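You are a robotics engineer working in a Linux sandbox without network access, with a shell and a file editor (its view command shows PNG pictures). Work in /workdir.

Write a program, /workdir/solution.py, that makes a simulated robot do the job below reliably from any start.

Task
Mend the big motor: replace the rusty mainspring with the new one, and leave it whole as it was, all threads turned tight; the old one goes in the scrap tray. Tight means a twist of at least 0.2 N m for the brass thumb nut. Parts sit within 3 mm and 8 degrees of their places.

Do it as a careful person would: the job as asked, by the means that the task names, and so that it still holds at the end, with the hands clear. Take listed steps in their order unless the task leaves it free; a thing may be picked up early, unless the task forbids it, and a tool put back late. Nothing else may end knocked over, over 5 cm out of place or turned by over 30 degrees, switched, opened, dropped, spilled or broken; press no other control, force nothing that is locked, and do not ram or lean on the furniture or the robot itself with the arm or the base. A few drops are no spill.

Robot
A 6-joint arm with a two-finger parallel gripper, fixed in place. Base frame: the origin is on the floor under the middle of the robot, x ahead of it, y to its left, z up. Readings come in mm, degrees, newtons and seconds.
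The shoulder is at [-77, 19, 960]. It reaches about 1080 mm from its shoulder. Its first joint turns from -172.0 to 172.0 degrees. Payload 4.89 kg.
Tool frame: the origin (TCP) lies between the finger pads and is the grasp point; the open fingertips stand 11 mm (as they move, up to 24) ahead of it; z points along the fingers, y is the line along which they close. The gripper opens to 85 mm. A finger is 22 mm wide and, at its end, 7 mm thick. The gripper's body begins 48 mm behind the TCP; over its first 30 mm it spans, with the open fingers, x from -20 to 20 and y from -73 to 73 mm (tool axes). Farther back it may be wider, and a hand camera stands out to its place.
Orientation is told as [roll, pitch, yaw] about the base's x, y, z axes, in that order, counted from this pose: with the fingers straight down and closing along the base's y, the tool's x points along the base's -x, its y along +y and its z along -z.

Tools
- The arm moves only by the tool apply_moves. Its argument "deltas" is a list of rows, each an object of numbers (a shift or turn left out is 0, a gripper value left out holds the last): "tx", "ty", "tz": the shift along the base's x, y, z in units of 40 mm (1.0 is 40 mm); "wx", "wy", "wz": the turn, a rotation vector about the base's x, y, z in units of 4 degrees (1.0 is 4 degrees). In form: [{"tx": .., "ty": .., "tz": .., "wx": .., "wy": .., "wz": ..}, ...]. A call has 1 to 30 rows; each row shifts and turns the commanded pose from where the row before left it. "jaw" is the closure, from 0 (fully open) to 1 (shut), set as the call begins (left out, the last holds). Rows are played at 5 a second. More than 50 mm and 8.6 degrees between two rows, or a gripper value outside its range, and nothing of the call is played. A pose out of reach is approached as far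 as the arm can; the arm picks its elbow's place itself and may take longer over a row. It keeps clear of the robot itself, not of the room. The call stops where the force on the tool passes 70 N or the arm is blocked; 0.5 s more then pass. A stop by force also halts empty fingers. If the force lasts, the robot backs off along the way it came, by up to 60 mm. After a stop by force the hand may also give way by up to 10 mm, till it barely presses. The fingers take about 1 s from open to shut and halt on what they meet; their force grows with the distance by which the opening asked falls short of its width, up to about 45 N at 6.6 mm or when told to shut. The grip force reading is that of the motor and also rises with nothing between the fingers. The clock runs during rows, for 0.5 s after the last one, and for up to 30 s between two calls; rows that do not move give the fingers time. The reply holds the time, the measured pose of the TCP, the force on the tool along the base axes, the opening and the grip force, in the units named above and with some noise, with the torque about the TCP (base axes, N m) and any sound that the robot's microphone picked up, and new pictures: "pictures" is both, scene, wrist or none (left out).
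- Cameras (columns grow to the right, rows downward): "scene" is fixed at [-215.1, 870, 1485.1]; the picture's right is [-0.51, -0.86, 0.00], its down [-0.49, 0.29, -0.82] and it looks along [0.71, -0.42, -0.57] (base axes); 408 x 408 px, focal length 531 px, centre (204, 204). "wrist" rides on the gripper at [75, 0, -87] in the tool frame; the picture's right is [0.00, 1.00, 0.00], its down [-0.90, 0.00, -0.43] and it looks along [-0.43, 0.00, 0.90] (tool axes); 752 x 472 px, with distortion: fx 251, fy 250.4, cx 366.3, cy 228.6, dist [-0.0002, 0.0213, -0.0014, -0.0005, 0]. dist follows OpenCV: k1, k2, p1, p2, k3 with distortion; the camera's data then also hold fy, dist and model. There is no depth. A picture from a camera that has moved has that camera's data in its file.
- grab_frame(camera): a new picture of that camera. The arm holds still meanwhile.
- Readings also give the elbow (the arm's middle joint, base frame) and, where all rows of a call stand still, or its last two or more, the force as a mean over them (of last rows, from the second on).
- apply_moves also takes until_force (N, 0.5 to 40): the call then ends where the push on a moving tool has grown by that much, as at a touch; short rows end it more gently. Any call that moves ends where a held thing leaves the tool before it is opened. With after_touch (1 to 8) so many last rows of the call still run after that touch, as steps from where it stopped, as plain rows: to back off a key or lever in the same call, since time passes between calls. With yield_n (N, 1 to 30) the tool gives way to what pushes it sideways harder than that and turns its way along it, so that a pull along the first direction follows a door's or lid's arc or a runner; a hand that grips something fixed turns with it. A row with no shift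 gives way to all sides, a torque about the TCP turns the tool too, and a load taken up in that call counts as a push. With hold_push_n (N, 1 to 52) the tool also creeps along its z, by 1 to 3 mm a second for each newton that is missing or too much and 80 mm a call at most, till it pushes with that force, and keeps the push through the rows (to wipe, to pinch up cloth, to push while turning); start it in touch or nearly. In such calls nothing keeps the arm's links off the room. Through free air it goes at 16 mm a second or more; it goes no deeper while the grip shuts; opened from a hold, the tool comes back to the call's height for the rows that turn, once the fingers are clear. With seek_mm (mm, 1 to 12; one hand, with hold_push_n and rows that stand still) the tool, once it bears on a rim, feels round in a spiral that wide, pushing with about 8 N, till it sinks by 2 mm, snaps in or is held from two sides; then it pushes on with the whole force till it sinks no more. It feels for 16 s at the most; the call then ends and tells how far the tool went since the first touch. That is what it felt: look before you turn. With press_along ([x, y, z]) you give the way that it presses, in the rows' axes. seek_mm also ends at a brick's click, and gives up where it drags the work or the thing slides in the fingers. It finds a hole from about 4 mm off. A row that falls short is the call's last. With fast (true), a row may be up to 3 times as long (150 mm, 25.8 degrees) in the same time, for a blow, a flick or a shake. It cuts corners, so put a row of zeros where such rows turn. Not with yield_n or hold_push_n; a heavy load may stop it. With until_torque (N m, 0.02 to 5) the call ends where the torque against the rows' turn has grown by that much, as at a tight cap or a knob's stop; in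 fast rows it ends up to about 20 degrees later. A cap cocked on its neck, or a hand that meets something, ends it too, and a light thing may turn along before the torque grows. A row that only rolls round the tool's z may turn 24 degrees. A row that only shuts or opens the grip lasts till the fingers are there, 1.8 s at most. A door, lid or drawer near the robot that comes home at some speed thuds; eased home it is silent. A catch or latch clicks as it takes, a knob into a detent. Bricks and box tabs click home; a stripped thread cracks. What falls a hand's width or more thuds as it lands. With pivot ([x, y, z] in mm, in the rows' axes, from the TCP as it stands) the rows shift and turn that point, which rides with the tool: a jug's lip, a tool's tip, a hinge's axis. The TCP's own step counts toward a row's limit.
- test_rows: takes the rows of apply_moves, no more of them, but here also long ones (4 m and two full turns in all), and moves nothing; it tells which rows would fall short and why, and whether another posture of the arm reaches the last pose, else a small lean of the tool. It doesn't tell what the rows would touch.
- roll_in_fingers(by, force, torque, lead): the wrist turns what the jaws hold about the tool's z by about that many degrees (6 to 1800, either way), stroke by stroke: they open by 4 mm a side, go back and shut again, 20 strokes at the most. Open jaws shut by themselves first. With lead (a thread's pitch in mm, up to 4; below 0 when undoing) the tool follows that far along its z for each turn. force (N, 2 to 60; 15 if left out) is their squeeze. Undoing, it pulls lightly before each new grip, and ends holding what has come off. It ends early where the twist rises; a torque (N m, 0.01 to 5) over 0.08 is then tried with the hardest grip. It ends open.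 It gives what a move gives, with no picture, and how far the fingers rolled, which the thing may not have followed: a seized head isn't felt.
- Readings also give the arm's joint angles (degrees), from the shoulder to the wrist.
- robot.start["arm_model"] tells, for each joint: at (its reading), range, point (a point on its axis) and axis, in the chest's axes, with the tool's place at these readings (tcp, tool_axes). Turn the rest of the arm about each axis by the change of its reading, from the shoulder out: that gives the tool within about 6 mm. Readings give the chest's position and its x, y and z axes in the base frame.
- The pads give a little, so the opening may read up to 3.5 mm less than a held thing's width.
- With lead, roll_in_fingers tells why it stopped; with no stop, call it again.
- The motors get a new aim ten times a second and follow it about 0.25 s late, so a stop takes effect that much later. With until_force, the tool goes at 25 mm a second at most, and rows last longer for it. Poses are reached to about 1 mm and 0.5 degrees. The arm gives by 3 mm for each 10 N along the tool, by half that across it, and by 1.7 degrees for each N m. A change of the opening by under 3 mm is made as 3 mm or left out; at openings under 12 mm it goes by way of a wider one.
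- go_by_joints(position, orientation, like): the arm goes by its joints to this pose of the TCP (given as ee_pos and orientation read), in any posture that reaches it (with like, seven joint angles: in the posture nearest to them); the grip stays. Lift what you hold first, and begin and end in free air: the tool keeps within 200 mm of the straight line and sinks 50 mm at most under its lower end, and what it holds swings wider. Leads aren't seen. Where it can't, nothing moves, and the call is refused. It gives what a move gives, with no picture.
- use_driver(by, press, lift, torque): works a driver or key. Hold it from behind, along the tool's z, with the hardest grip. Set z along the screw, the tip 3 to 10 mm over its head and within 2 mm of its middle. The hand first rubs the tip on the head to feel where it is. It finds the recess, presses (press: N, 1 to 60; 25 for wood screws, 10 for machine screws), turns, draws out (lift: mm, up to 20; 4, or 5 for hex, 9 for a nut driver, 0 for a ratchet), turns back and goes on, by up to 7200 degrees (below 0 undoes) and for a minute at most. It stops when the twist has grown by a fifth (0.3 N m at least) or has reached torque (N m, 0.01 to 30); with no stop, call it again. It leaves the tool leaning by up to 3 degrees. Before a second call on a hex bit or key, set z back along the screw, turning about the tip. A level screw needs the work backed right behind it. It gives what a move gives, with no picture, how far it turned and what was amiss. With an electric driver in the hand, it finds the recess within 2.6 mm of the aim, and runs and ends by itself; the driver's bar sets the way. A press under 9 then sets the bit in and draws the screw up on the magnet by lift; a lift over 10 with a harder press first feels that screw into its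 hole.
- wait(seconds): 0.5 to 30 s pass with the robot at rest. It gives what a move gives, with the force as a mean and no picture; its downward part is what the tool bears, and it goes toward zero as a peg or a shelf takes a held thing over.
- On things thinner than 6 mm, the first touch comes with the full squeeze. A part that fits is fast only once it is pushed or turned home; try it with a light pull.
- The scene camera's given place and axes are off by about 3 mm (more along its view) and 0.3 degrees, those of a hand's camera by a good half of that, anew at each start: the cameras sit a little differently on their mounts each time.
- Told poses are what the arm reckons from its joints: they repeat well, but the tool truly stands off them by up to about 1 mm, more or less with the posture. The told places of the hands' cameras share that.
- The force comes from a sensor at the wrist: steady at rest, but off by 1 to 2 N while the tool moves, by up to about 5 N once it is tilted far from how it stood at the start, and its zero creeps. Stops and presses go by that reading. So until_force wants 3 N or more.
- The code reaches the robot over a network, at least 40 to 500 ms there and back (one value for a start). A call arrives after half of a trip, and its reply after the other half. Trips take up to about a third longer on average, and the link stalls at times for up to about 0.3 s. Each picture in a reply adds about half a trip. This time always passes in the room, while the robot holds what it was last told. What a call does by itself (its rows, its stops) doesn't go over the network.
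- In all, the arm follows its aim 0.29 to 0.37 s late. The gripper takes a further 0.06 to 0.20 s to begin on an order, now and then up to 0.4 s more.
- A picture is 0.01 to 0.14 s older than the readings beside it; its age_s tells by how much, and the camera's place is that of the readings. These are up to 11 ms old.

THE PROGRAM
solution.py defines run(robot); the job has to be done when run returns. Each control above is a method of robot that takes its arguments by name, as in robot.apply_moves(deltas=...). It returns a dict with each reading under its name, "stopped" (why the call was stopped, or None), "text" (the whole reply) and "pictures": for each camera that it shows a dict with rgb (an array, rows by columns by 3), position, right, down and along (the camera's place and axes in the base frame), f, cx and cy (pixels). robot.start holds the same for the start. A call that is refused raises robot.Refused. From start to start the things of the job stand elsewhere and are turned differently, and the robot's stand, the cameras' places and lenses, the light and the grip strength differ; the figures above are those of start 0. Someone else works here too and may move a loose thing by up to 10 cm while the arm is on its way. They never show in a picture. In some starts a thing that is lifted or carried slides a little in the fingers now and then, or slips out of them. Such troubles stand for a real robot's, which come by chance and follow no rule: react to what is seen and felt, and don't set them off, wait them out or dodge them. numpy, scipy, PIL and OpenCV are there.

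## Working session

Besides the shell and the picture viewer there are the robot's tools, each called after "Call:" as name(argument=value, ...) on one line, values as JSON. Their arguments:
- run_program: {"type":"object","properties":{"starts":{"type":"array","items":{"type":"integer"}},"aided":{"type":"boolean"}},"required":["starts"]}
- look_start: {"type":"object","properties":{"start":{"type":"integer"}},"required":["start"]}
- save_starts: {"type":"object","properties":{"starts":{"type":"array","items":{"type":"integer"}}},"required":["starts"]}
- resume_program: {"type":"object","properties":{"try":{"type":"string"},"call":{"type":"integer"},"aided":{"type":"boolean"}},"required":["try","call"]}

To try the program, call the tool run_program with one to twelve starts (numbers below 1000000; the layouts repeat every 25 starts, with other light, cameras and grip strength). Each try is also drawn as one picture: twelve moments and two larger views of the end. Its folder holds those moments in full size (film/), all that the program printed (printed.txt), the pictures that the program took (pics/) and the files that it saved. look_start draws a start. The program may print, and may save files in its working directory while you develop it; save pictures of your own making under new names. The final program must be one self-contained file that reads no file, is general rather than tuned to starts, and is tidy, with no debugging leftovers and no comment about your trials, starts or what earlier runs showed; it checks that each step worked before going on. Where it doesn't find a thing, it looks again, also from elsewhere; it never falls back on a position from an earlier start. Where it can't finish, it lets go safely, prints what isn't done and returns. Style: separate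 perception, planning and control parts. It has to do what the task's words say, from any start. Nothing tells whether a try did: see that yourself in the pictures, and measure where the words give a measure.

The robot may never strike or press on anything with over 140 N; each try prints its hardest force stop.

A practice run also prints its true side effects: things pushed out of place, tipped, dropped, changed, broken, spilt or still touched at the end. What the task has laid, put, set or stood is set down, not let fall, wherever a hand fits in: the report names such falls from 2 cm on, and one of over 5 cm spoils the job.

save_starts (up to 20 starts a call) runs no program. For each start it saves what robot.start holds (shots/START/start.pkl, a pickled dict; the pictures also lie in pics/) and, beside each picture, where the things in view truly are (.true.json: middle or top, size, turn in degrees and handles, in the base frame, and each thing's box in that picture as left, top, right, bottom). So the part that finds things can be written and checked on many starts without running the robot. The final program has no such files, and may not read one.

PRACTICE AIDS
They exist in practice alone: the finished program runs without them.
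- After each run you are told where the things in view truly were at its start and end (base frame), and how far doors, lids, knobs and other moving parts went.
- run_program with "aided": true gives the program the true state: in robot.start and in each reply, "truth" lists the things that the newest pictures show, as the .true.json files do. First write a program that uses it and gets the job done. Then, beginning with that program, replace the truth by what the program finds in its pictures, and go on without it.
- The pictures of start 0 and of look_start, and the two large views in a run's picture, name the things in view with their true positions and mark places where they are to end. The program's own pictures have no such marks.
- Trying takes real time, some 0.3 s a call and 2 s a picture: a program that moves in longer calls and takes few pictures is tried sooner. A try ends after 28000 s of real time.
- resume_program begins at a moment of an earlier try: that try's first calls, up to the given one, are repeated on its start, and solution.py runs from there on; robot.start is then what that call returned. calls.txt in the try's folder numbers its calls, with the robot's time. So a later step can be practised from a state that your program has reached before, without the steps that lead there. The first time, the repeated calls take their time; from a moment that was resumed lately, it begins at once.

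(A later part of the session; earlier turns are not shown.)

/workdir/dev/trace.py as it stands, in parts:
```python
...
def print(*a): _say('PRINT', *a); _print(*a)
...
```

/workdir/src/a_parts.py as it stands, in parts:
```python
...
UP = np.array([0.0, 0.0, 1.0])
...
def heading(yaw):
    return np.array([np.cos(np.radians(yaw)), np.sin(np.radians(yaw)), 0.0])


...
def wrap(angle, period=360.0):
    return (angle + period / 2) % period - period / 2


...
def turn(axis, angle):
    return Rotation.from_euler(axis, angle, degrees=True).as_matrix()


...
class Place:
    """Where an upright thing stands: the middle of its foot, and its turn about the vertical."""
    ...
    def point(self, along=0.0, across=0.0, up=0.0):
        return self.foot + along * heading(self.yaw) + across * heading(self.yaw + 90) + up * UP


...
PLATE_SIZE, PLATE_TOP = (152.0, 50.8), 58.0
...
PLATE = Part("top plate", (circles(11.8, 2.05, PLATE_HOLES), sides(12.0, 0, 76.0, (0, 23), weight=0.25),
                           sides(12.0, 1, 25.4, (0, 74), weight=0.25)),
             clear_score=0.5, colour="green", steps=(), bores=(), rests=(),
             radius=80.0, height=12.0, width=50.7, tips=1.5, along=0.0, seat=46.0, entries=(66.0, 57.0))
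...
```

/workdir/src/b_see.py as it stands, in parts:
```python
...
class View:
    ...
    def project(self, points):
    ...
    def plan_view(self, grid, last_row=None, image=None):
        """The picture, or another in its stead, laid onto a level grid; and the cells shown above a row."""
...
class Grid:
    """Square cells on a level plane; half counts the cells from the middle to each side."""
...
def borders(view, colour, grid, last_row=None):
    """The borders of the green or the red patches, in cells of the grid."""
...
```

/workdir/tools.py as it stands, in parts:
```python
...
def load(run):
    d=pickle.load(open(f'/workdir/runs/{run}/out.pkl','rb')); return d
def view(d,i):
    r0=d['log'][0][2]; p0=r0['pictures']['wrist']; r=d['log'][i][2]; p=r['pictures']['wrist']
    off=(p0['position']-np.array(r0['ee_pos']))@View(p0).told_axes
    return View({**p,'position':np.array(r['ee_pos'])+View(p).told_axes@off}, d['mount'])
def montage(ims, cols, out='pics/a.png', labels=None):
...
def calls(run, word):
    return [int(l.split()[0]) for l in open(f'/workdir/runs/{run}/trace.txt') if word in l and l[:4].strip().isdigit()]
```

```bash
cd /workdir; for s in 44 15 20 3 11; do echo == $s; grep -v "^ *$" runs/026_start$s/trace.txt | awk '/CHAOS/{f=1} f' | grep -E "CHAOS|PRINT|sight_fallen|turn_|lower_onto|sight top plate score 0.[0-4]" | cut -c1-150 | awk '{k=$0; sub(/^ *[0-9]+ +[0-9]+s/,"",k); if(k!=p) print; p=k}' | head -26; done
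cat > /tmp/m.py <<'EOF'
from tools import *
ims=[];lab=[]
for s,g in ((44,(532,639)),(15,(500,752)),(20,(536,673)),(11,(563,700))):
    d=load(f'026_start{s}')
    c=calls(f'026_start{s}','CHAOS')[-1]
    idx=[k for k in range(c,len(d['log'])) if 'wrist' in d['log'][k][2].get('pictures',{})][:4]
    for i in idx:
        v=view(d,i); grid=Grid(np.array([*g,772.]),150,1.0)
        im,sh=v.plan_view(grid); im=np.clip(im,0,255).astype(np.uint8).copy()
        cv2.drawContours(im,borders(v,'green',grid),-1,(255,0,255),1)
        ims.append(im); lab.append(f'{s} {i}')
montage(ims,4,labels=lab)
EOF
python3 - < /tmp/m.py
```

```text
== 44
 250  1069s CHAOS drop u -112 v -52
 261  1091s   sight_fallen_plate ((   ) (423.4 623.9 760.6 y129.42)) -> <423.5 624.2 770.2 tilt 91 to 130>
 273  1130s   lower_onto ( (391.8 788.4 760.6 y-44.87)) -> 3.29
 296  1196s PRINT the top plate slipped out of the fingers; trying again
 309  1228s   sight_fallen_plate ((   ) (393.3 790.0 760.6 y135.00)) -> <394.2 793.8 761.6 tilt 93 to 134>
 317  1262s   lower_onto ( (306.7 745.9 760.6 y-44.86)) -> -0.35
 338  1314s CHAOS drop u -52 v 27
 349  1335s   sight_fallen_plate ((   ) (529.5 638.6 760.6 y138.96)) -> <525.9 634.4 794.4 tilt 90 to 139>
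 354  1350s PRINT the fingers did not close on the top plate; trying again
 365  1374s   sight_fallen_plate ((   ) (503.7 661.0 760.6 y142.06)) -> <526.5 632.6 793.1 tilt 80 to 142>
 370  1388s PRINT the fingers did not close on the top plate; trying again
 381  1411s   sight_fallen_plate ((   ) (531.4 639.6 760.6 y143.13)) -> <525.7 633.5 797.1 tilt 90 to 141>
 386  1430s PRINT the fingers did not close on the top plate; trying again
 398  1454s   sight_fallen_plate ((   ) (503.8 663.5 760.6 y151.01)) -> <530.4 638.9 790.1 tilt 72 to 151>
 400  1462s PRINT the fingers met something on the way to the top plate; trying again
 411  1485s   sight_fallen_plate ((   ) (502.0 664.5 760.6 y151.01)) -> <530.3 638.7 790.5 tilt 71 to 152>
 413  1493s PRINT the fingers met something on the way to the top plate; trying again
 424  1515s   sight_fallen_plate ((   ) (501.3 665.2 760.6 y150.95)) -> None
 428  1524s    sight top plate score 0.07 NONE TRUE d=[27.7, -29.0, 32.4] tilt 90 yaw -32.0
 432  1538s    sight top plate score 0.06 NONE TRUE d=[-2.2, -18.2, 32.4] tilt 90 yaw -32.0
 436  1552s    sight top plate score 0.00 NONE TRUE d=[-46.8, 5.7, 32.4] tilt 90 yaw -32.0
 440  1566s    sight top plate score 0.10 NONE TRUE d=[-10.5, -4.1, 32.4] tilt 90 yaw -32.0
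 444  1581s    sight top plate score 0.06 NONE TRUE d=[-26.3, -22.1, 32.4] tilt 90 yaw -32.0
 454  1611s PRINT the top plate was not found; trying again
 464  1630s   sight_fallen_plate ((   ) (537.8 645.1 760.6 y150.75)) -> <530.2 637.4 796.9 tilt 90 to 148>
 469  1643s PRINT the arm did not get where it was sent; trying again
== 15
 136   684s CHAOS drop u -113 v -32
 151   715s    sight top plate score 0.20 NONE TRUE d=[-8.2, 11.9, 9.6] tilt 23 yaw -65.0
 159   738s    sight top plate score 0.11 NONE TRUE d=[5.1, -5.0, 9.6] tilt 23 yaw -65.0
 165   757s    sight top plate score 0.17 NONE TRUE d=[6.9, -17.9, 9.6] tilt 23 yaw -65.0
 165   757s PRINT the top plate was not found; trying again
 179   790s    sight top plate score 0.14 NONE TRUE d=[-7.2, 11.8, 9.6] tilt 23 yaw -65.0
 191   823s    sight top plate score 0.17 NONE TRUE d=[6.7, -17.4, 9.6] tilt 23 yaw -65.0
 191   823s PRINT the top plate was not found; trying again
 205   856s    sight top plate score 0.19 NONE TRUE d=[-8.1, 11.7, 9.6] tilt 23 yaw -65.0
 217   889s    sight top plate score 0.16 NONE TRUE d=[6.1, -16.2, 9.6] tilt 23 yaw -65.0
 217   889s PRINT Stopped: the top plate was not found. Not done: find; toss; find; toss; find; toss; find; toss; find.
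== 20
 146   716s CHAOS drop u -112 v -42
 157   736s   sight_fallen_plate ((   ) (446.5 664.7 761.0 y123.06)) -> <446.6 665.2 769.3 tilt 93 to 123>
 166   770s   lower_onto ( (336.2 831.1 761.0 y-45.08)) -> 0.40
 189   834s PRINT the top plate slipped out of the fingers; trying again
 202   864s   sight_fallen_plate ((   ) (337.6 832.7 761.0 y135.00)) -> <338.4 836.6 762.5 tilt 94 to 134>
 210   897s   lower_onto ( (604.4 434.8 761.0 y-45.08)) -> -0.35
 228   943s CHAOS drop u -63 v 18
 241   970s    sight top plate score 0.04 NONE TRUE d=[-31.0, 16.1, 39.0] tilt 59 yaw -35.0
 245   983s    sight top plate score 0.03 NONE TRUE d=[-41.3, -23.0, 39.0] tilt 59 yaw -35.0
 257  1017s    sight top plate score 0.06 NONE TRUE d=[6.1, -3.6, 39.0] tilt 59 yaw -35.0
 257  1017s PRINT the top plate was not found; trying again
 270  1047s    sight top plate score 0.04 NONE TRUE d=[-31.1, 16.2, 39.0] tilt 59 yaw -35.0
 274  1060s    sight top plate score 0.03 NONE TRUE d=[-41.3, -23.2, 39.0] tilt 59 yaw -35.0
 286  1094s    sight top plate score 0.05 NONE TRUE d=[6.1, -3.6, 39.0] tilt 59 yaw -35.0
 286  1094s PRINT the top plate was not found; trying again
 298  1123s    sight top plate score 0.04 NONE TRUE d=[-31.1, 16.2, 39.0] tilt 59 yaw -35.0
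 302  1137s    sight top plate score 0.03 NONE TRUE d=[-41.9, -23.2, 39.0] tilt 59 yaw -35.0
 314  1171s    sight top plate score 0.05 NONE TRUE d=[6.0, -3.3, 39.0] tilt 59 yaw -35.0
 314  1171s PRINT Stopped: the top plate was not found. Not done: find; toss; find; toss; find; toss; find.
== 3
 137   734s CHAOS drop u -57 v -25
 148   757s   sight_fallen_plate ((   ) (508.4 645.7 760.1 y134.65)) -> <509.5 642.6 764.2 tilt 84 to 135>
 160   799s   lower_onto ( (378.5 802.6 760.1 y-45.13)) -> -1.34
 165   809s    sight top plate score 0.23 NONE TRUE d=[0.9, -0.4, -0.1] tilt 180 yaw 135.0
 167   815s > turn_over ( (379.0 802.4 760.1 y-45.24))
 207   950s CHAOS drop u -102 v -11
 218   972s   sight_fallen_plate ((   ) (535.4 725.2 760.1 y134.26)) -> <532.0 721.9 796.8 tilt 104 to 130>
 224   990s PRINT the fingers did not close on the top plate; trying again
 236  1016s   sight_fallen_plate ((   ) (523.6 721.0 760.1 y131.75)) -> <526.8 718.7 793.9 tilt 98 to 126>
 240  1031s PRINT the fingers did not close on the top plate; trying again
 251  1056s   sight_fallen_plate ((   ) (523.8 722.0 760.1 y130.07)) -> <527.8 719.4 793.6 tilt 98 to 125>
 259  1076s PRINT the fingers did not close on the top plate; trying again
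 270  1101s   sight_fallen_plate ((   ) (526.3 724.5 760.1 y128.82)) -> <529.4 720.8 793.6 tilt 99 to 123>
 275  1117s PRINT the fingers did not close on the top plate; trying again
 286  1141s   sight_fallen_plate ((   ) (531.7 729.1 760.1 y128.29)) -> <529.5 721.7 794.6 tilt 100 to 121>
 292  1158s PRINT the fingers did not close on the top plate; trying again
 303  1183s   sight_fallen_plate ((   ) (538.7 735.3 760.1 y110.43)) -> <531.6 722.5 794.1 tilt 99 to 120>
 309  1204s PRINT the fingers did not close on the top plate; trying again
 321  1231s   sight_fallen_plate ((   ) (504.5 706.7 760.1 y104.93)) -> <504.6 711.3 771.6 tilt 100 to 103>
 323  1240s PRINT the fingers met something on the way to the top plate; trying again
 334  1266s   sight_fallen_plate ((   ) (508.0 707.6 760.1 y104.42)) -> <504.6 711.4 771.3 tilt 100 to 103>
 345  1306s   lower_onto ( (364.2 788.7 760.1 y-45.16)) -> -0.78
 350  1317s    sight top plate score 0.23 NONE TRUE d=[0.5, 1.1, -0.1] tilt 180 yaw 135.0
 352  1322s > turn_over ( (365.1 789.7 760.1 y-45.21))
 383  1444s CHAOS drop u -84 v -41
 394  1467s   sight_fallen_plate ((   ) (497.6 678.5 760.1 y135.00)) -> <498.4 677.9 771.0 tilt 90 to 135>
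== 11
 141   683s CHAOS drop u -61 v -12
 152   702s   sight_fallen_plate ((   ) (512.4 649.9 759.8 y123.27)) -> <514.7 649.5 769.8 tilt 85 to 124>
 165   742s   lower_onto ( (363.2 788.4 759.8 y-44.87)) -> -9.81
 170   750s    sight top plate score 0.22 NONE TRUE d=[1.1, 0.8, 0.2] tilt 180 yaw 135.0
 172   755s > turn_over ( (363.4 788.7 759.8 y-45.37))
 208   872s CHAOS drop u -53 v -21
 221   898s    sight top plate score 0.00 NONE TRUE d=[-30.3, -3.9, 38.2] tilt 76 yaw -120.0
 229   920s    sight top plate score 0.10 NONE TRUE d=[-15.9, 20.7, 38.2] tilt 76 yaw -120.0
 237   941s    sight top plate score 0.08 NONE TRUE d=[-43.5, -34.2, 38.2] tilt 76 yaw -120.0
 237   941s PRINT the top plate was not found; trying again
 249   966s    sight top plate score 0.11 NONE TRUE d=[-29.8, -3.8, 38.2] tilt 76 yaw -120.0
 257   988s    sight top plate score 0.00 NONE TRUE d=[-16.0, 21.9, 38.2] tilt 76 yaw -120.0
 265  1010s    sight top plate score 0.07 NONE TRUE d=[-44.0, -33.5, 38.2] tilt 76 yaw -120.0
 265  1010s PRINT the top plate was not found; trying again
 278  1036s    sight top plate score 0.12 NONE TRUE d=[-29.9, -4.2, 38.2] tilt 76 yaw -120.0
 286  1058s    sight top plate score 0.11 NONE TRUE d=[-19.6, 16.5, 38.2] tilt 76 yaw -120.0
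 294  1079s    sight top plate score 0.09 NONE TRUE d=[-43.1, -34.3, 38.2] tilt 76 yaw -120.0
 294  1079s PRINT Stopped: the top plate was not found. Not done: find; toss; find; toss; find; toss; find.
```

View /workdir/pics/a.png

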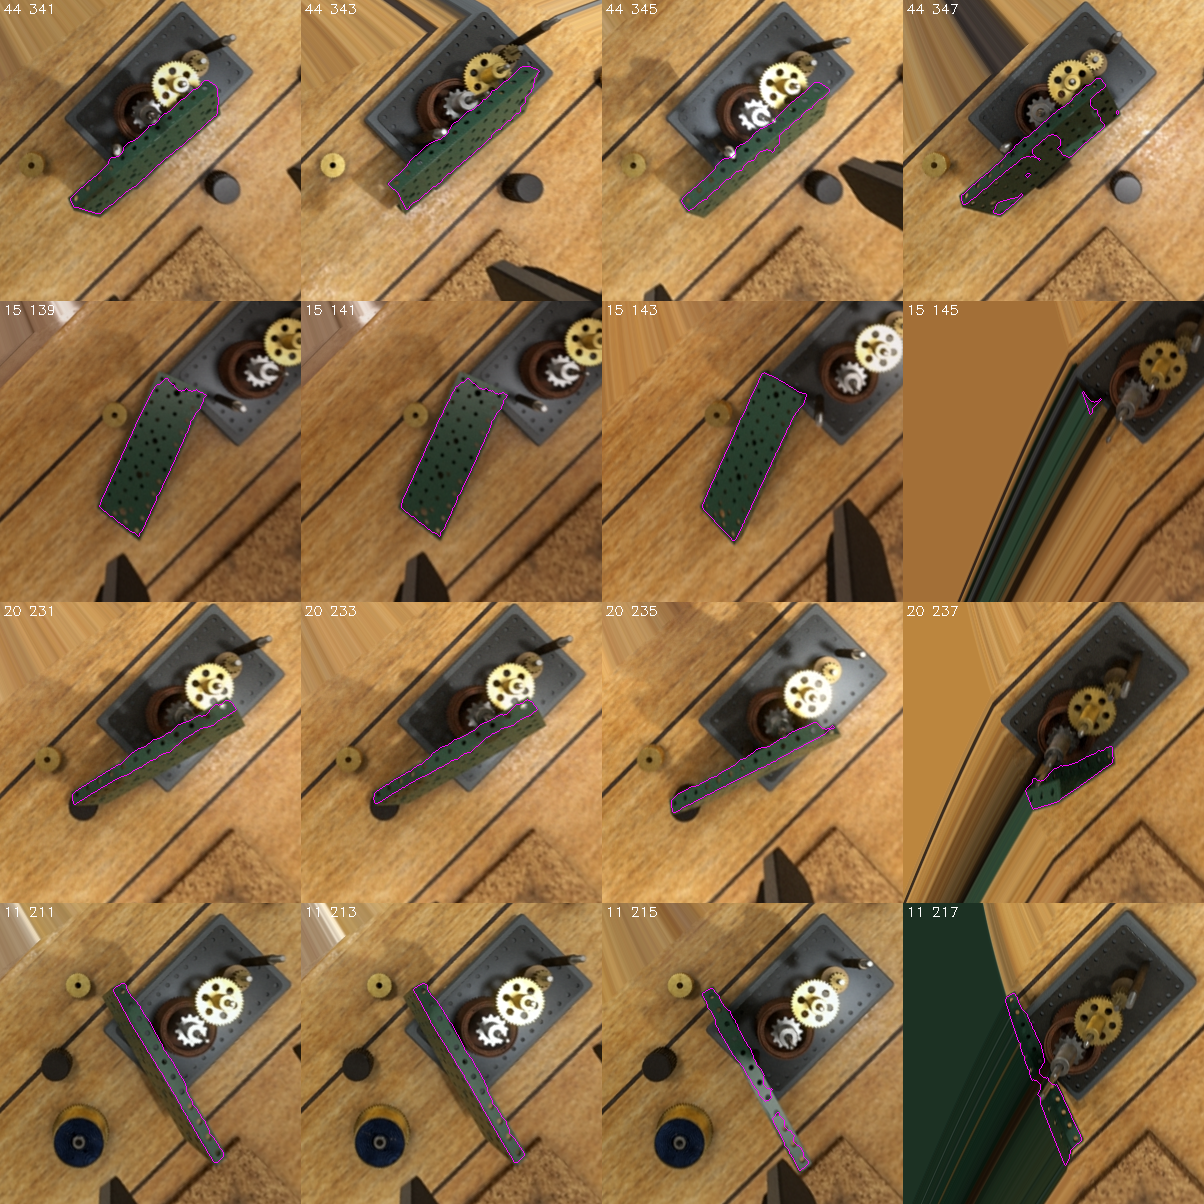

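```bash
cd /workdir; cat > t22.py <<'EOF'
from tools import *
import re
def fit(views, guess, slack, prior):
    corners = np.array(np.meshgrid(*[(-0.5, 0.5)] * 3)).reshape(3, -1).T * (*PLATE_SIZE, PLATE.height)
    fan = np.array([heading(yaw)[:2] for yaw in range(0, 360, 15)]).T
    grid, reaches = Grid(guess.point(up=PLATE.height), 125, 1.0), []
    for view in views:
        found = [border[:, 0] for border in borders(view, "green", grid) if cv2.contourArea(border) > 80]
        reaches.append((view.project(grid.point(*np.concatenate(found).T)) @ fan).max(0))
    def misses(state):
        points = state[:3] + corners @ turn("xyz", state[3:]).T
        beyond = np.concatenate([(view.project(points) @ fan).max(0) - reach for view, reach in zip(views, reaches)])
        return np.r_[np.minimum(beyond, slack * beyond), prior*min(points[:,2].min() - guess.foot[2], 0), 0.1*prior*(points[:,2].min() - guess.foot[2])]
    fits = [least_squares(misses, np.r_[guess.point(up=6+25*abs(np.sin(np.radians(roll)))), roll, 0, guess.yaw], loss="cauchy") for roll in (-50, 0, 50, 90)]
    best = min(fits, key=lambda fit: fit.cost)
    return best.x, np.median(np.abs(best.fun))
cases=[]
for run in sorted(glob.glob('runs/02[456]_*')):
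    run=run[5:]; d=load(run); last=None
    for l in open(f'runs/{run}/trace.txt'):
        m=re.search(r'sight_fallen_plate \(\(   \) \(([\d.]+) ([\d.]+) ([\d.]+) y([-\d.]+)',l)
        if m:
            c=int(l.split()[0]); g=Place(np.array([float(x) for x in m.groups()[:3]]),float(m.group(4)))
            idx=[k for k in range(c-7,c+1) if 'wrist' in d['log'][k][2].get('pictures',{})]
            t=[x for x in d['log'][c][2]['truth'] if x['name']=='green top plate']
            if not t: continue
            t=t[0]
            if last is not None and np.allclose(last,t['centre'],atol=4): continue
            last=t['centre']; cases.append((run,c,[view(d,i) for i in idx],g,t))
for run,idx,g in (('026_start20',(231,235,239,241),(536,673,145)),('026_start11',(211,215,219,221),(563,700,60)),('025_start8',(470,472,478,480),(697,572,93))):
    d=load(run); t=[x for x in d['log'][idx[0]][2]['truth'] if x['name']=='green top plate'][0]
    cases.append((run,0,[view(d,i) for i in idx],Place(np.array([g[0],g[1],760.5]),g[2]),t))
for run,c,vs,g,t in cases:
    out=f"{run[:3]}/{run[9:]:2} {c:3} z{t['centre'][2]-760:3.0f} tilt {t['tilt']:3}"
    for slack,prior in ((1,0),(0.4,2)):
        try: x,res=fit(vs,g,slack,prior)
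        except Exception as e: out+=' ERR'; continue
        R=turn('xyz',x[3:]); e=x[:3]-t['centre']
        out+=f" | al {e@R[:,0]:5.1f} ac {e@np.cross(UP,R[:,0]):5.1f} z {e[2]:5.1f} roll {abs(wrap(x[3],180)):3.0f} p {x[4]:3.0f} r {res:.1f}"
    print(out)
EOF
python3 t22.py
```

```text
024/1  163 z 15 tilt  22 | al   0.7 ac   0.2 z  -1.8 roll  27 p   1 r 0.5 | al   0.3 ac   0.4 z  -1.1 roll  25 p   0 r 0.3
024/1  212 z 38 tilt  25 | al   2.0 ac  -0.7 z  -2.9 roll   3 p  28 r 0.8 | al   1.0 ac  -0.8 z  -2.4 roll   1 p  26 r 0.6
024/13 166 z 13 tilt  17 | al  -1.4 ac  -0.6 z  -0.8 roll  22 p  -0 r 0.7 | al  -1.3 ac   0.5 z   0.4 roll  18 p  -0 r 0.5
024/13 219 z 15 tilt  17 | al  -1.7 ac  -1.3 z  -1.6 roll  21 p  -2 r 1.0 | al  -1.2 ac  -1.6 z   0.4 roll  17 p  -1 r 0.5
024/13 267 z 38 tilt  58 | al  -1.0 ac  -0.6 z  -0.8 roll  59 p  12 r 0.7 | al  -1.0 ac  -0.4 z  -0.0 roll  57 p  12 r 0.5
024/13 289 z 25 tilt 176 | al   0.4 ac  -1.5 z  -7.0 roll   0 p   1 r 0.8 | al  -0.9 ac  -1.6 z  -6.3 roll   1 p  -1 r 0.5
024/13 359 z 25 tilt 175 | al   1.4 ac  -2.4 z  -6.6 roll   9 p   6 r 0.8 | al  -0.0 ac  -0.8 z  -0.1 roll  25 p   5 r 0.7
024/13 426 z 17 tilt   4 | al  -0.6 ac  -1.8 z  -1.8 roll   2 p   3 r 1.0 | al  -1.1 ac  -1.8 z  -0.9 roll   0 p   3 r 0.5
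024/15 154 z 15 tilt  23 | al  -0.1 ac  -0.1 z  -4.5 roll  32 p   3 r 1.8 | al  -0.6 ac  -0.8 z  -2.9 roll  25 p   2 r 1.0
024/15 211 z 13 tilt  17 | al  -0.2 ac  -7.5 z  -7.4 roll  35 p   5 r 1.4 | al  -0.8 ac  -7.8 z  -5.8 roll  33 p   4 r 0.9
024/20 181 z 18 tilt  10 | al   2.3 ac  -1.4 z  -2.4 roll  15 p   9 r 0.9 | al   1.3 ac  -1.3 z  -1.6 roll  11 p   8 r 0.6
024/44 158 z 13 tilt  17 | al  -0.1 ac  -1.4 z  -3.0 roll  20 p   1 r 0.9 | al  -0.3 ac  -2.0 z  -0.9 roll  15 p   0 r 0.5
024/44 213 z 13 tilt  17 | al  -0.4 ac  -1.9 z  -2.7 roll  19 p   1 r 1.2 | al  -0.7 ac  -2.0 z  -1.3 roll  18 p   0 r 0.6
024/44 239 z 13 tilt  17 | al  -0.2 ac  -1.6 z  -3.0 roll  20 p   0 r 1.3 | al   0.1 ac  -1.9 z  -1.3 roll  17 p  -0 r 0.6
024/44 289 z 13 tilt  17 | al   1.5 ac  -1.7 z  -3.9 roll  24 p   2 r 1.0 | al  -0.0 ac  -1.7 z  -2.4 roll  21 p   0 r 0.6
024/44 362 z 13 tilt  17 | al   1.2 ac  -1.4 z  -3.0 roll  17 p   2 r 0.9 | al   0.4 ac  -1.5 z  -1.3 roll  17 p   1 r 0.6
024/44 436 z  6 tilt 180 | al   3.6 ac  -0.9 z  -8.9 roll   0 p   4 r 1.2 | al   2.2 ac  -1.2 z  -8.3 roll   3 p   2 r 0.7
024/5  161 z 22 tilt   5 | al   1.0 ac  -1.8 z  -1.2 roll   7 p   0 r 1.3 | al   1.2 ac  -1.4 z  -0.4 roll   5 p   0 r 0.7
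024/5  214 z 15 tilt  22 | al  -0.8 ac   0.2 z  -1.2 roll  28 p   1 r 1.0 | al  -1.4 ac  -0.3 z   0.2 roll  25 p   0 r 0.5
024/5  240 z 13 tilt  17 | al  -1.9 ac  -1.1 z  -1.3 roll  17 p   1 r 0.8 | al  -2.0 ac  -0.9 z  -0.1 roll  17 p   0 r 0.4
024/5  306 z 22 tilt   5 | al  -0.4 ac  -0.9 z  -1.8 roll   7 p   1 r 0.6 | al  -0.3 ac  -0.7 z  -1.1 roll   6 p   1 r 0.4
024/5  356 z 13 tilt  17 | al  -0.4 ac  -0.5 z  -2.2 roll  19 p   2 r 0.8 | al  -1.5 ac  -1.1 z  -0.4 roll  15 p   0 r 0.5
024/5  404 z 13 tilt 163 | al  -1.3 ac  -1.2 z  -4.4 roll  23 p   1 r 0.9 | al  -1.4 ac  -0.7 z  -3.0 roll  22 p   0 r 0.5
024/5  455 z  6 tilt 180 | al   2.3 ac  -1.3 z  -9.5 roll   0 p   4 r 1.0 | al   1.1 ac  -1.6 z  -8.9 roll   1 p   2 r 0.6
025/1  158 z  6 tilt 180 | al   3.3 ac  -4.8 z  -6.6 roll  13 p   5 r 0.8 | al   2.1 ac  -4.5 z  -5.3 roll  13 p   3 r 0.5
025/15 157 z 30 tilt   8 | al   3.6 ac  -1.3 z  -4.0 roll   6 p  13 r 1.8 | al   2.1 ac  -1.6 z  -4.2 roll   5 p  11 r 0.8
025/20 157 z 12 tilt  14 | al   1.8 ac  -0.8 z  -2.9 roll  14 p   4 r 1.3 | al   0.5 ac  -1.4 z  -1.4 roll  13 p   2 r 0.7
025/20 267 z 46 tilt  57 | al   0.2 ac   2.2 z  -3.0 roll  63 p  19 r 1.4 | al   0.1 ac   2.3 z  -2.1 roll  62 p  19 r 0.8
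025/20 292 z 13 tilt 164 | al  -1.3 ac  -1.9 z  -6.9 roll  28 p  -3 r 1.1 | al  -0.2 ac  -1.1 z  -4.5 roll  26 p  -2 r 0.7
025/44 178 z 13 tilt  17 | al  -0.6 ac  -1.1 z  -3.7 roll  20 p  -0 r 1.1 | al  -0.4 ac  -1.5 z  -1.9 roll  17 p  -0 r 0.7
025/44 225 z 13 tilt  17 | al   0.5 ac  -0.9 z  -3.2 roll  20 p   1 r 1.0 | al  -0.2 ac  -1.1 z  -1.6 roll  17 p   0 r 0.6
025/44 251 z 13 tilt  17 | al   0.4 ac  -1.3 z  -2.9 roll  18 p   1 r 1.0 | al  -0.3 ac  -1.3 z  -1.3 roll  17 p   0 r 0.6
025/44 353 z 12 tilt  14 | al  -0.2 ac  -2.1 z  -3.3 roll  17 p   1 r 1.0 | al  -0.6 ac  -2.2 z  -1.5 roll  16 p  -0 r 0.6
025/5  159 z 22 tilt   5 | al   0.2 ac  -1.5 z  -1.2 roll   6 p   1 r 1.2 | al   0.2 ac  -1.3 z  -0.2 roll   5 p   1 r 0.7
025/5  235 z 13 tilt  17 | al  -0.8 ac  -1.0 z  -2.7 roll  21 p   1 r 0.9 | al  -1.4 ac  -1.4 z  -0.8 roll  16 p   0 r 0.6
025/8  157 z 50 tilt  47 | al   0.3 ac   1.4 z  -1.4 roll  48 p   8 r 0.6 | al   0.2 ac   1.4 z  -0.7 roll  47 p   8 r 0.4
025/8  182 z 23 tilt 178 | al   1.4 ac  -1.6 z  -4.6 roll   4 p   2 r 1.2 | al   0.3 ac  -1.5 z  -4.2 roll  13 p  -3 r 0.6
025/8  257 z 38 tilt  56 | al  -0.4 ac  -0.4 z  -2.7 roll  57 p  12 r 0.6 | al  -0.5 ac  -0.3 z  -2.0 roll  55 p  12 r 0.4
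025/8  281 z 23 tilt 161 | al   0.7 ac  -1.8 z  -5.8 roll  20 p  12 r 0.9 | al   0.1 ac  -1.6 z  -4.9 roll  19 p  11 r 0.5
025/8  371 z 22 tilt   5 | al   2.8 ac  -1.4 z  -1.5 roll   1 p   1 r 1.1 | al   2.2 ac  -0.9 z   0.1 roll   1 p   2 r 0.6
025/8  427 z 13 tilt  17 | al  -0.3 ac  -0.7 z  -2.1 roll  24 p   1 r 0.7 | al  -0.8 ac  -0.3 z  -0.9 roll  23 p   0 r 0.5
026/11 152 z 19 tilt 175 | al   2.3 ac  -1.3 z -10.4 roll   7 p  -2 r 1.0 | al   2.5 ac  -1.3 z  -7.8 roll   5 p  -3 r 0.7
026/20 157 z 12 tilt  14 | al   1.3 ac  -0.6 z  -2.6 roll  14 p   4 r 1.3 | al  -0.0 ac  -1.1 z  -1.0 roll  12 p   2 r 0.7
026/20 202 z  6 tilt   0 | al   1.9 ac  -2.3 z  -3.9 roll  11 p   4 r 1.4 | al   1.5 ac  -1.7 z  -2.7 roll   7 p   4 r 0.7
026/3  148 z 13 tilt 175 | al  -2.4 ac  -2.0 z  -9.2 roll   8 p  -6 r 0.7 | al  -1.9 ac  -1.9 z  -8.3 roll   8 p  -6 r 0.5
026/3  218 z 39 tilt  53 | al  -1.0 ac  -0.1 z  -1.9 roll  54 p  14 r 0.6 | al  -1.3 ac   0.0 z  -1.6 roll  53 p  14 r 0.3
026/3  236 z 35 tilt  91 | al  -1.4 ac  -0.1 z  -1.2 roll  89 p   8 r 0.8 | al  -1.7 ac  -0.1 z  -0.5 roll  90 p   8 r 0.4
026/3  303 z 36 tilt  92 | al  -1.3 ac  -0.0 z  -2.2 roll  87 p   9 r 0.9 | al  -1.5 ac   0.1 z  -1.2 roll  89 p   9 r 0.5
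026/3  321 z 15 tilt 173 | al   0.6 ac  -3.1 z  -3.7 roll   2 p  10 r 0.8 | al  -0.4 ac  -2.0 z  -2.4 roll   0 p   9 r 0.6
026/3  394 z 13 tilt  17 | al  -1.6 ac  -0.5 z  -2.3 roll  21 p  -0 r 0.8 | al  -1.1 ac  -0.9 z  -0.6 roll  17 p   0 r 0.5
026/3  438 z 13 tilt  17 | al  -1.8 ac   0.1 z  -1.5 roll  23 p  -1 r 0.7 | al  -1.7 ac   0.9 z   0.4 roll  21 p   0 r 0.5
026/3  491 z 13 tilt  17 | al  -1.6 ac  -0.7 z  -2.2 roll  20 p  -0 r 0.8 | al  -1.5 ac  -0.1 z  -1.0 roll  17 p   0 r 0.4
026/44 261 z 13 tilt  17 | al  -0.2 ac  -1.5 z  -3.2 roll  20 p   1 r 1.0 | al  -0.5 ac  -2.0 z  -1.5 roll  17 p   0 r 0.6
026/44 309 z  6 tilt   0 | al   3.9 ac  -2.0 z  -4.1 roll   7 p   4 r 1.2 | al   2.3 ac  -2.0 z  -3.2 roll   3 p   2 r 0.7
026/44 349 z 37 tilt  50 | al  -1.1 ac   0.8 z  -2.3 roll  57 p  -1 r 0.9 | al  -0.9 ac   0.5 z  -1.6 roll  54 p  -0 r 0.5
026/5  153 z 22 tilt   5 | al   0.3 ac  -1.3 z  -0.8 roll   7 p   0 r 1.4 | al   0.5 ac  -0.9 z   0.1 roll   5 p   0 r 0.8
026/5  196 z  6 tilt   0 | al   0.6 ac  -1.4 z  -2.9 roll  10 p   2 r 1.2 | al   0.2 ac  -0.6 z  -2.0 roll   4 p   1 r 0.7
026/5  256 z 13 tilt  17 | al  -1.0 ac  -1.7 z  -2.1 roll  18 p   1 r 0.9 | al  -1.5 ac  -1.8 z  -0.3 roll  14 p   0 r 0.5
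026/5  274 z 13 tilt  15 | al   0.6 ac  -1.4 z  -2.7 roll  19 p   3 r 0.9 | al   0.3 ac  -1.2 z  -1.9 roll  18 p   2 r 0.5
026/5  318 z 22 tilt   5 | al   0.4 ac  -0.9 z  -1.6 roll   8 p   1 r 0.6 | al   0.5 ac  -0.8 z  -1.0 roll   7 p   1 r 0.3
026/5  366 z 13 tilt  17 | al  -1.2 ac  -1.0 z  -2.2 roll  19 p   1 r 1.1 | al  -2.1 ac  -1.3 z  -0.4 roll  17 p   0 r 0.6
026/5  407 z 14 tilt 161 | al  -2.3 ac  -0.9 z  -3.4 roll  24 p   0 r 0.8 | al  -2.3 ac  -0.5 z  -2.2 roll  20 p   0 r 0.5
026/20   0 z 46 tilt  59 | al   1.5 ac   1.8 z  -6.1 roll  67 p  17 r 1.5 | al   1.2 ac   1.1 z  -5.2 roll  64 p  17 r 0.8
026/11   0 z 44 tilt  76 | al   0.8 ac  -2.0 z  -3.6 roll  84 p  -4 r 0.9 | al   0.6 ac  -1.0 z  -2.8 roll  81 p  -5 r 0.6
025/8    0 z 44 tilt  75 | al   0.4 ac   1.8 z  -4.5 roll  80 p  -5 r 0.6 | al   0.5 ac   1.7 z  -3.2 roll  78 p  -6 r 0.4
```

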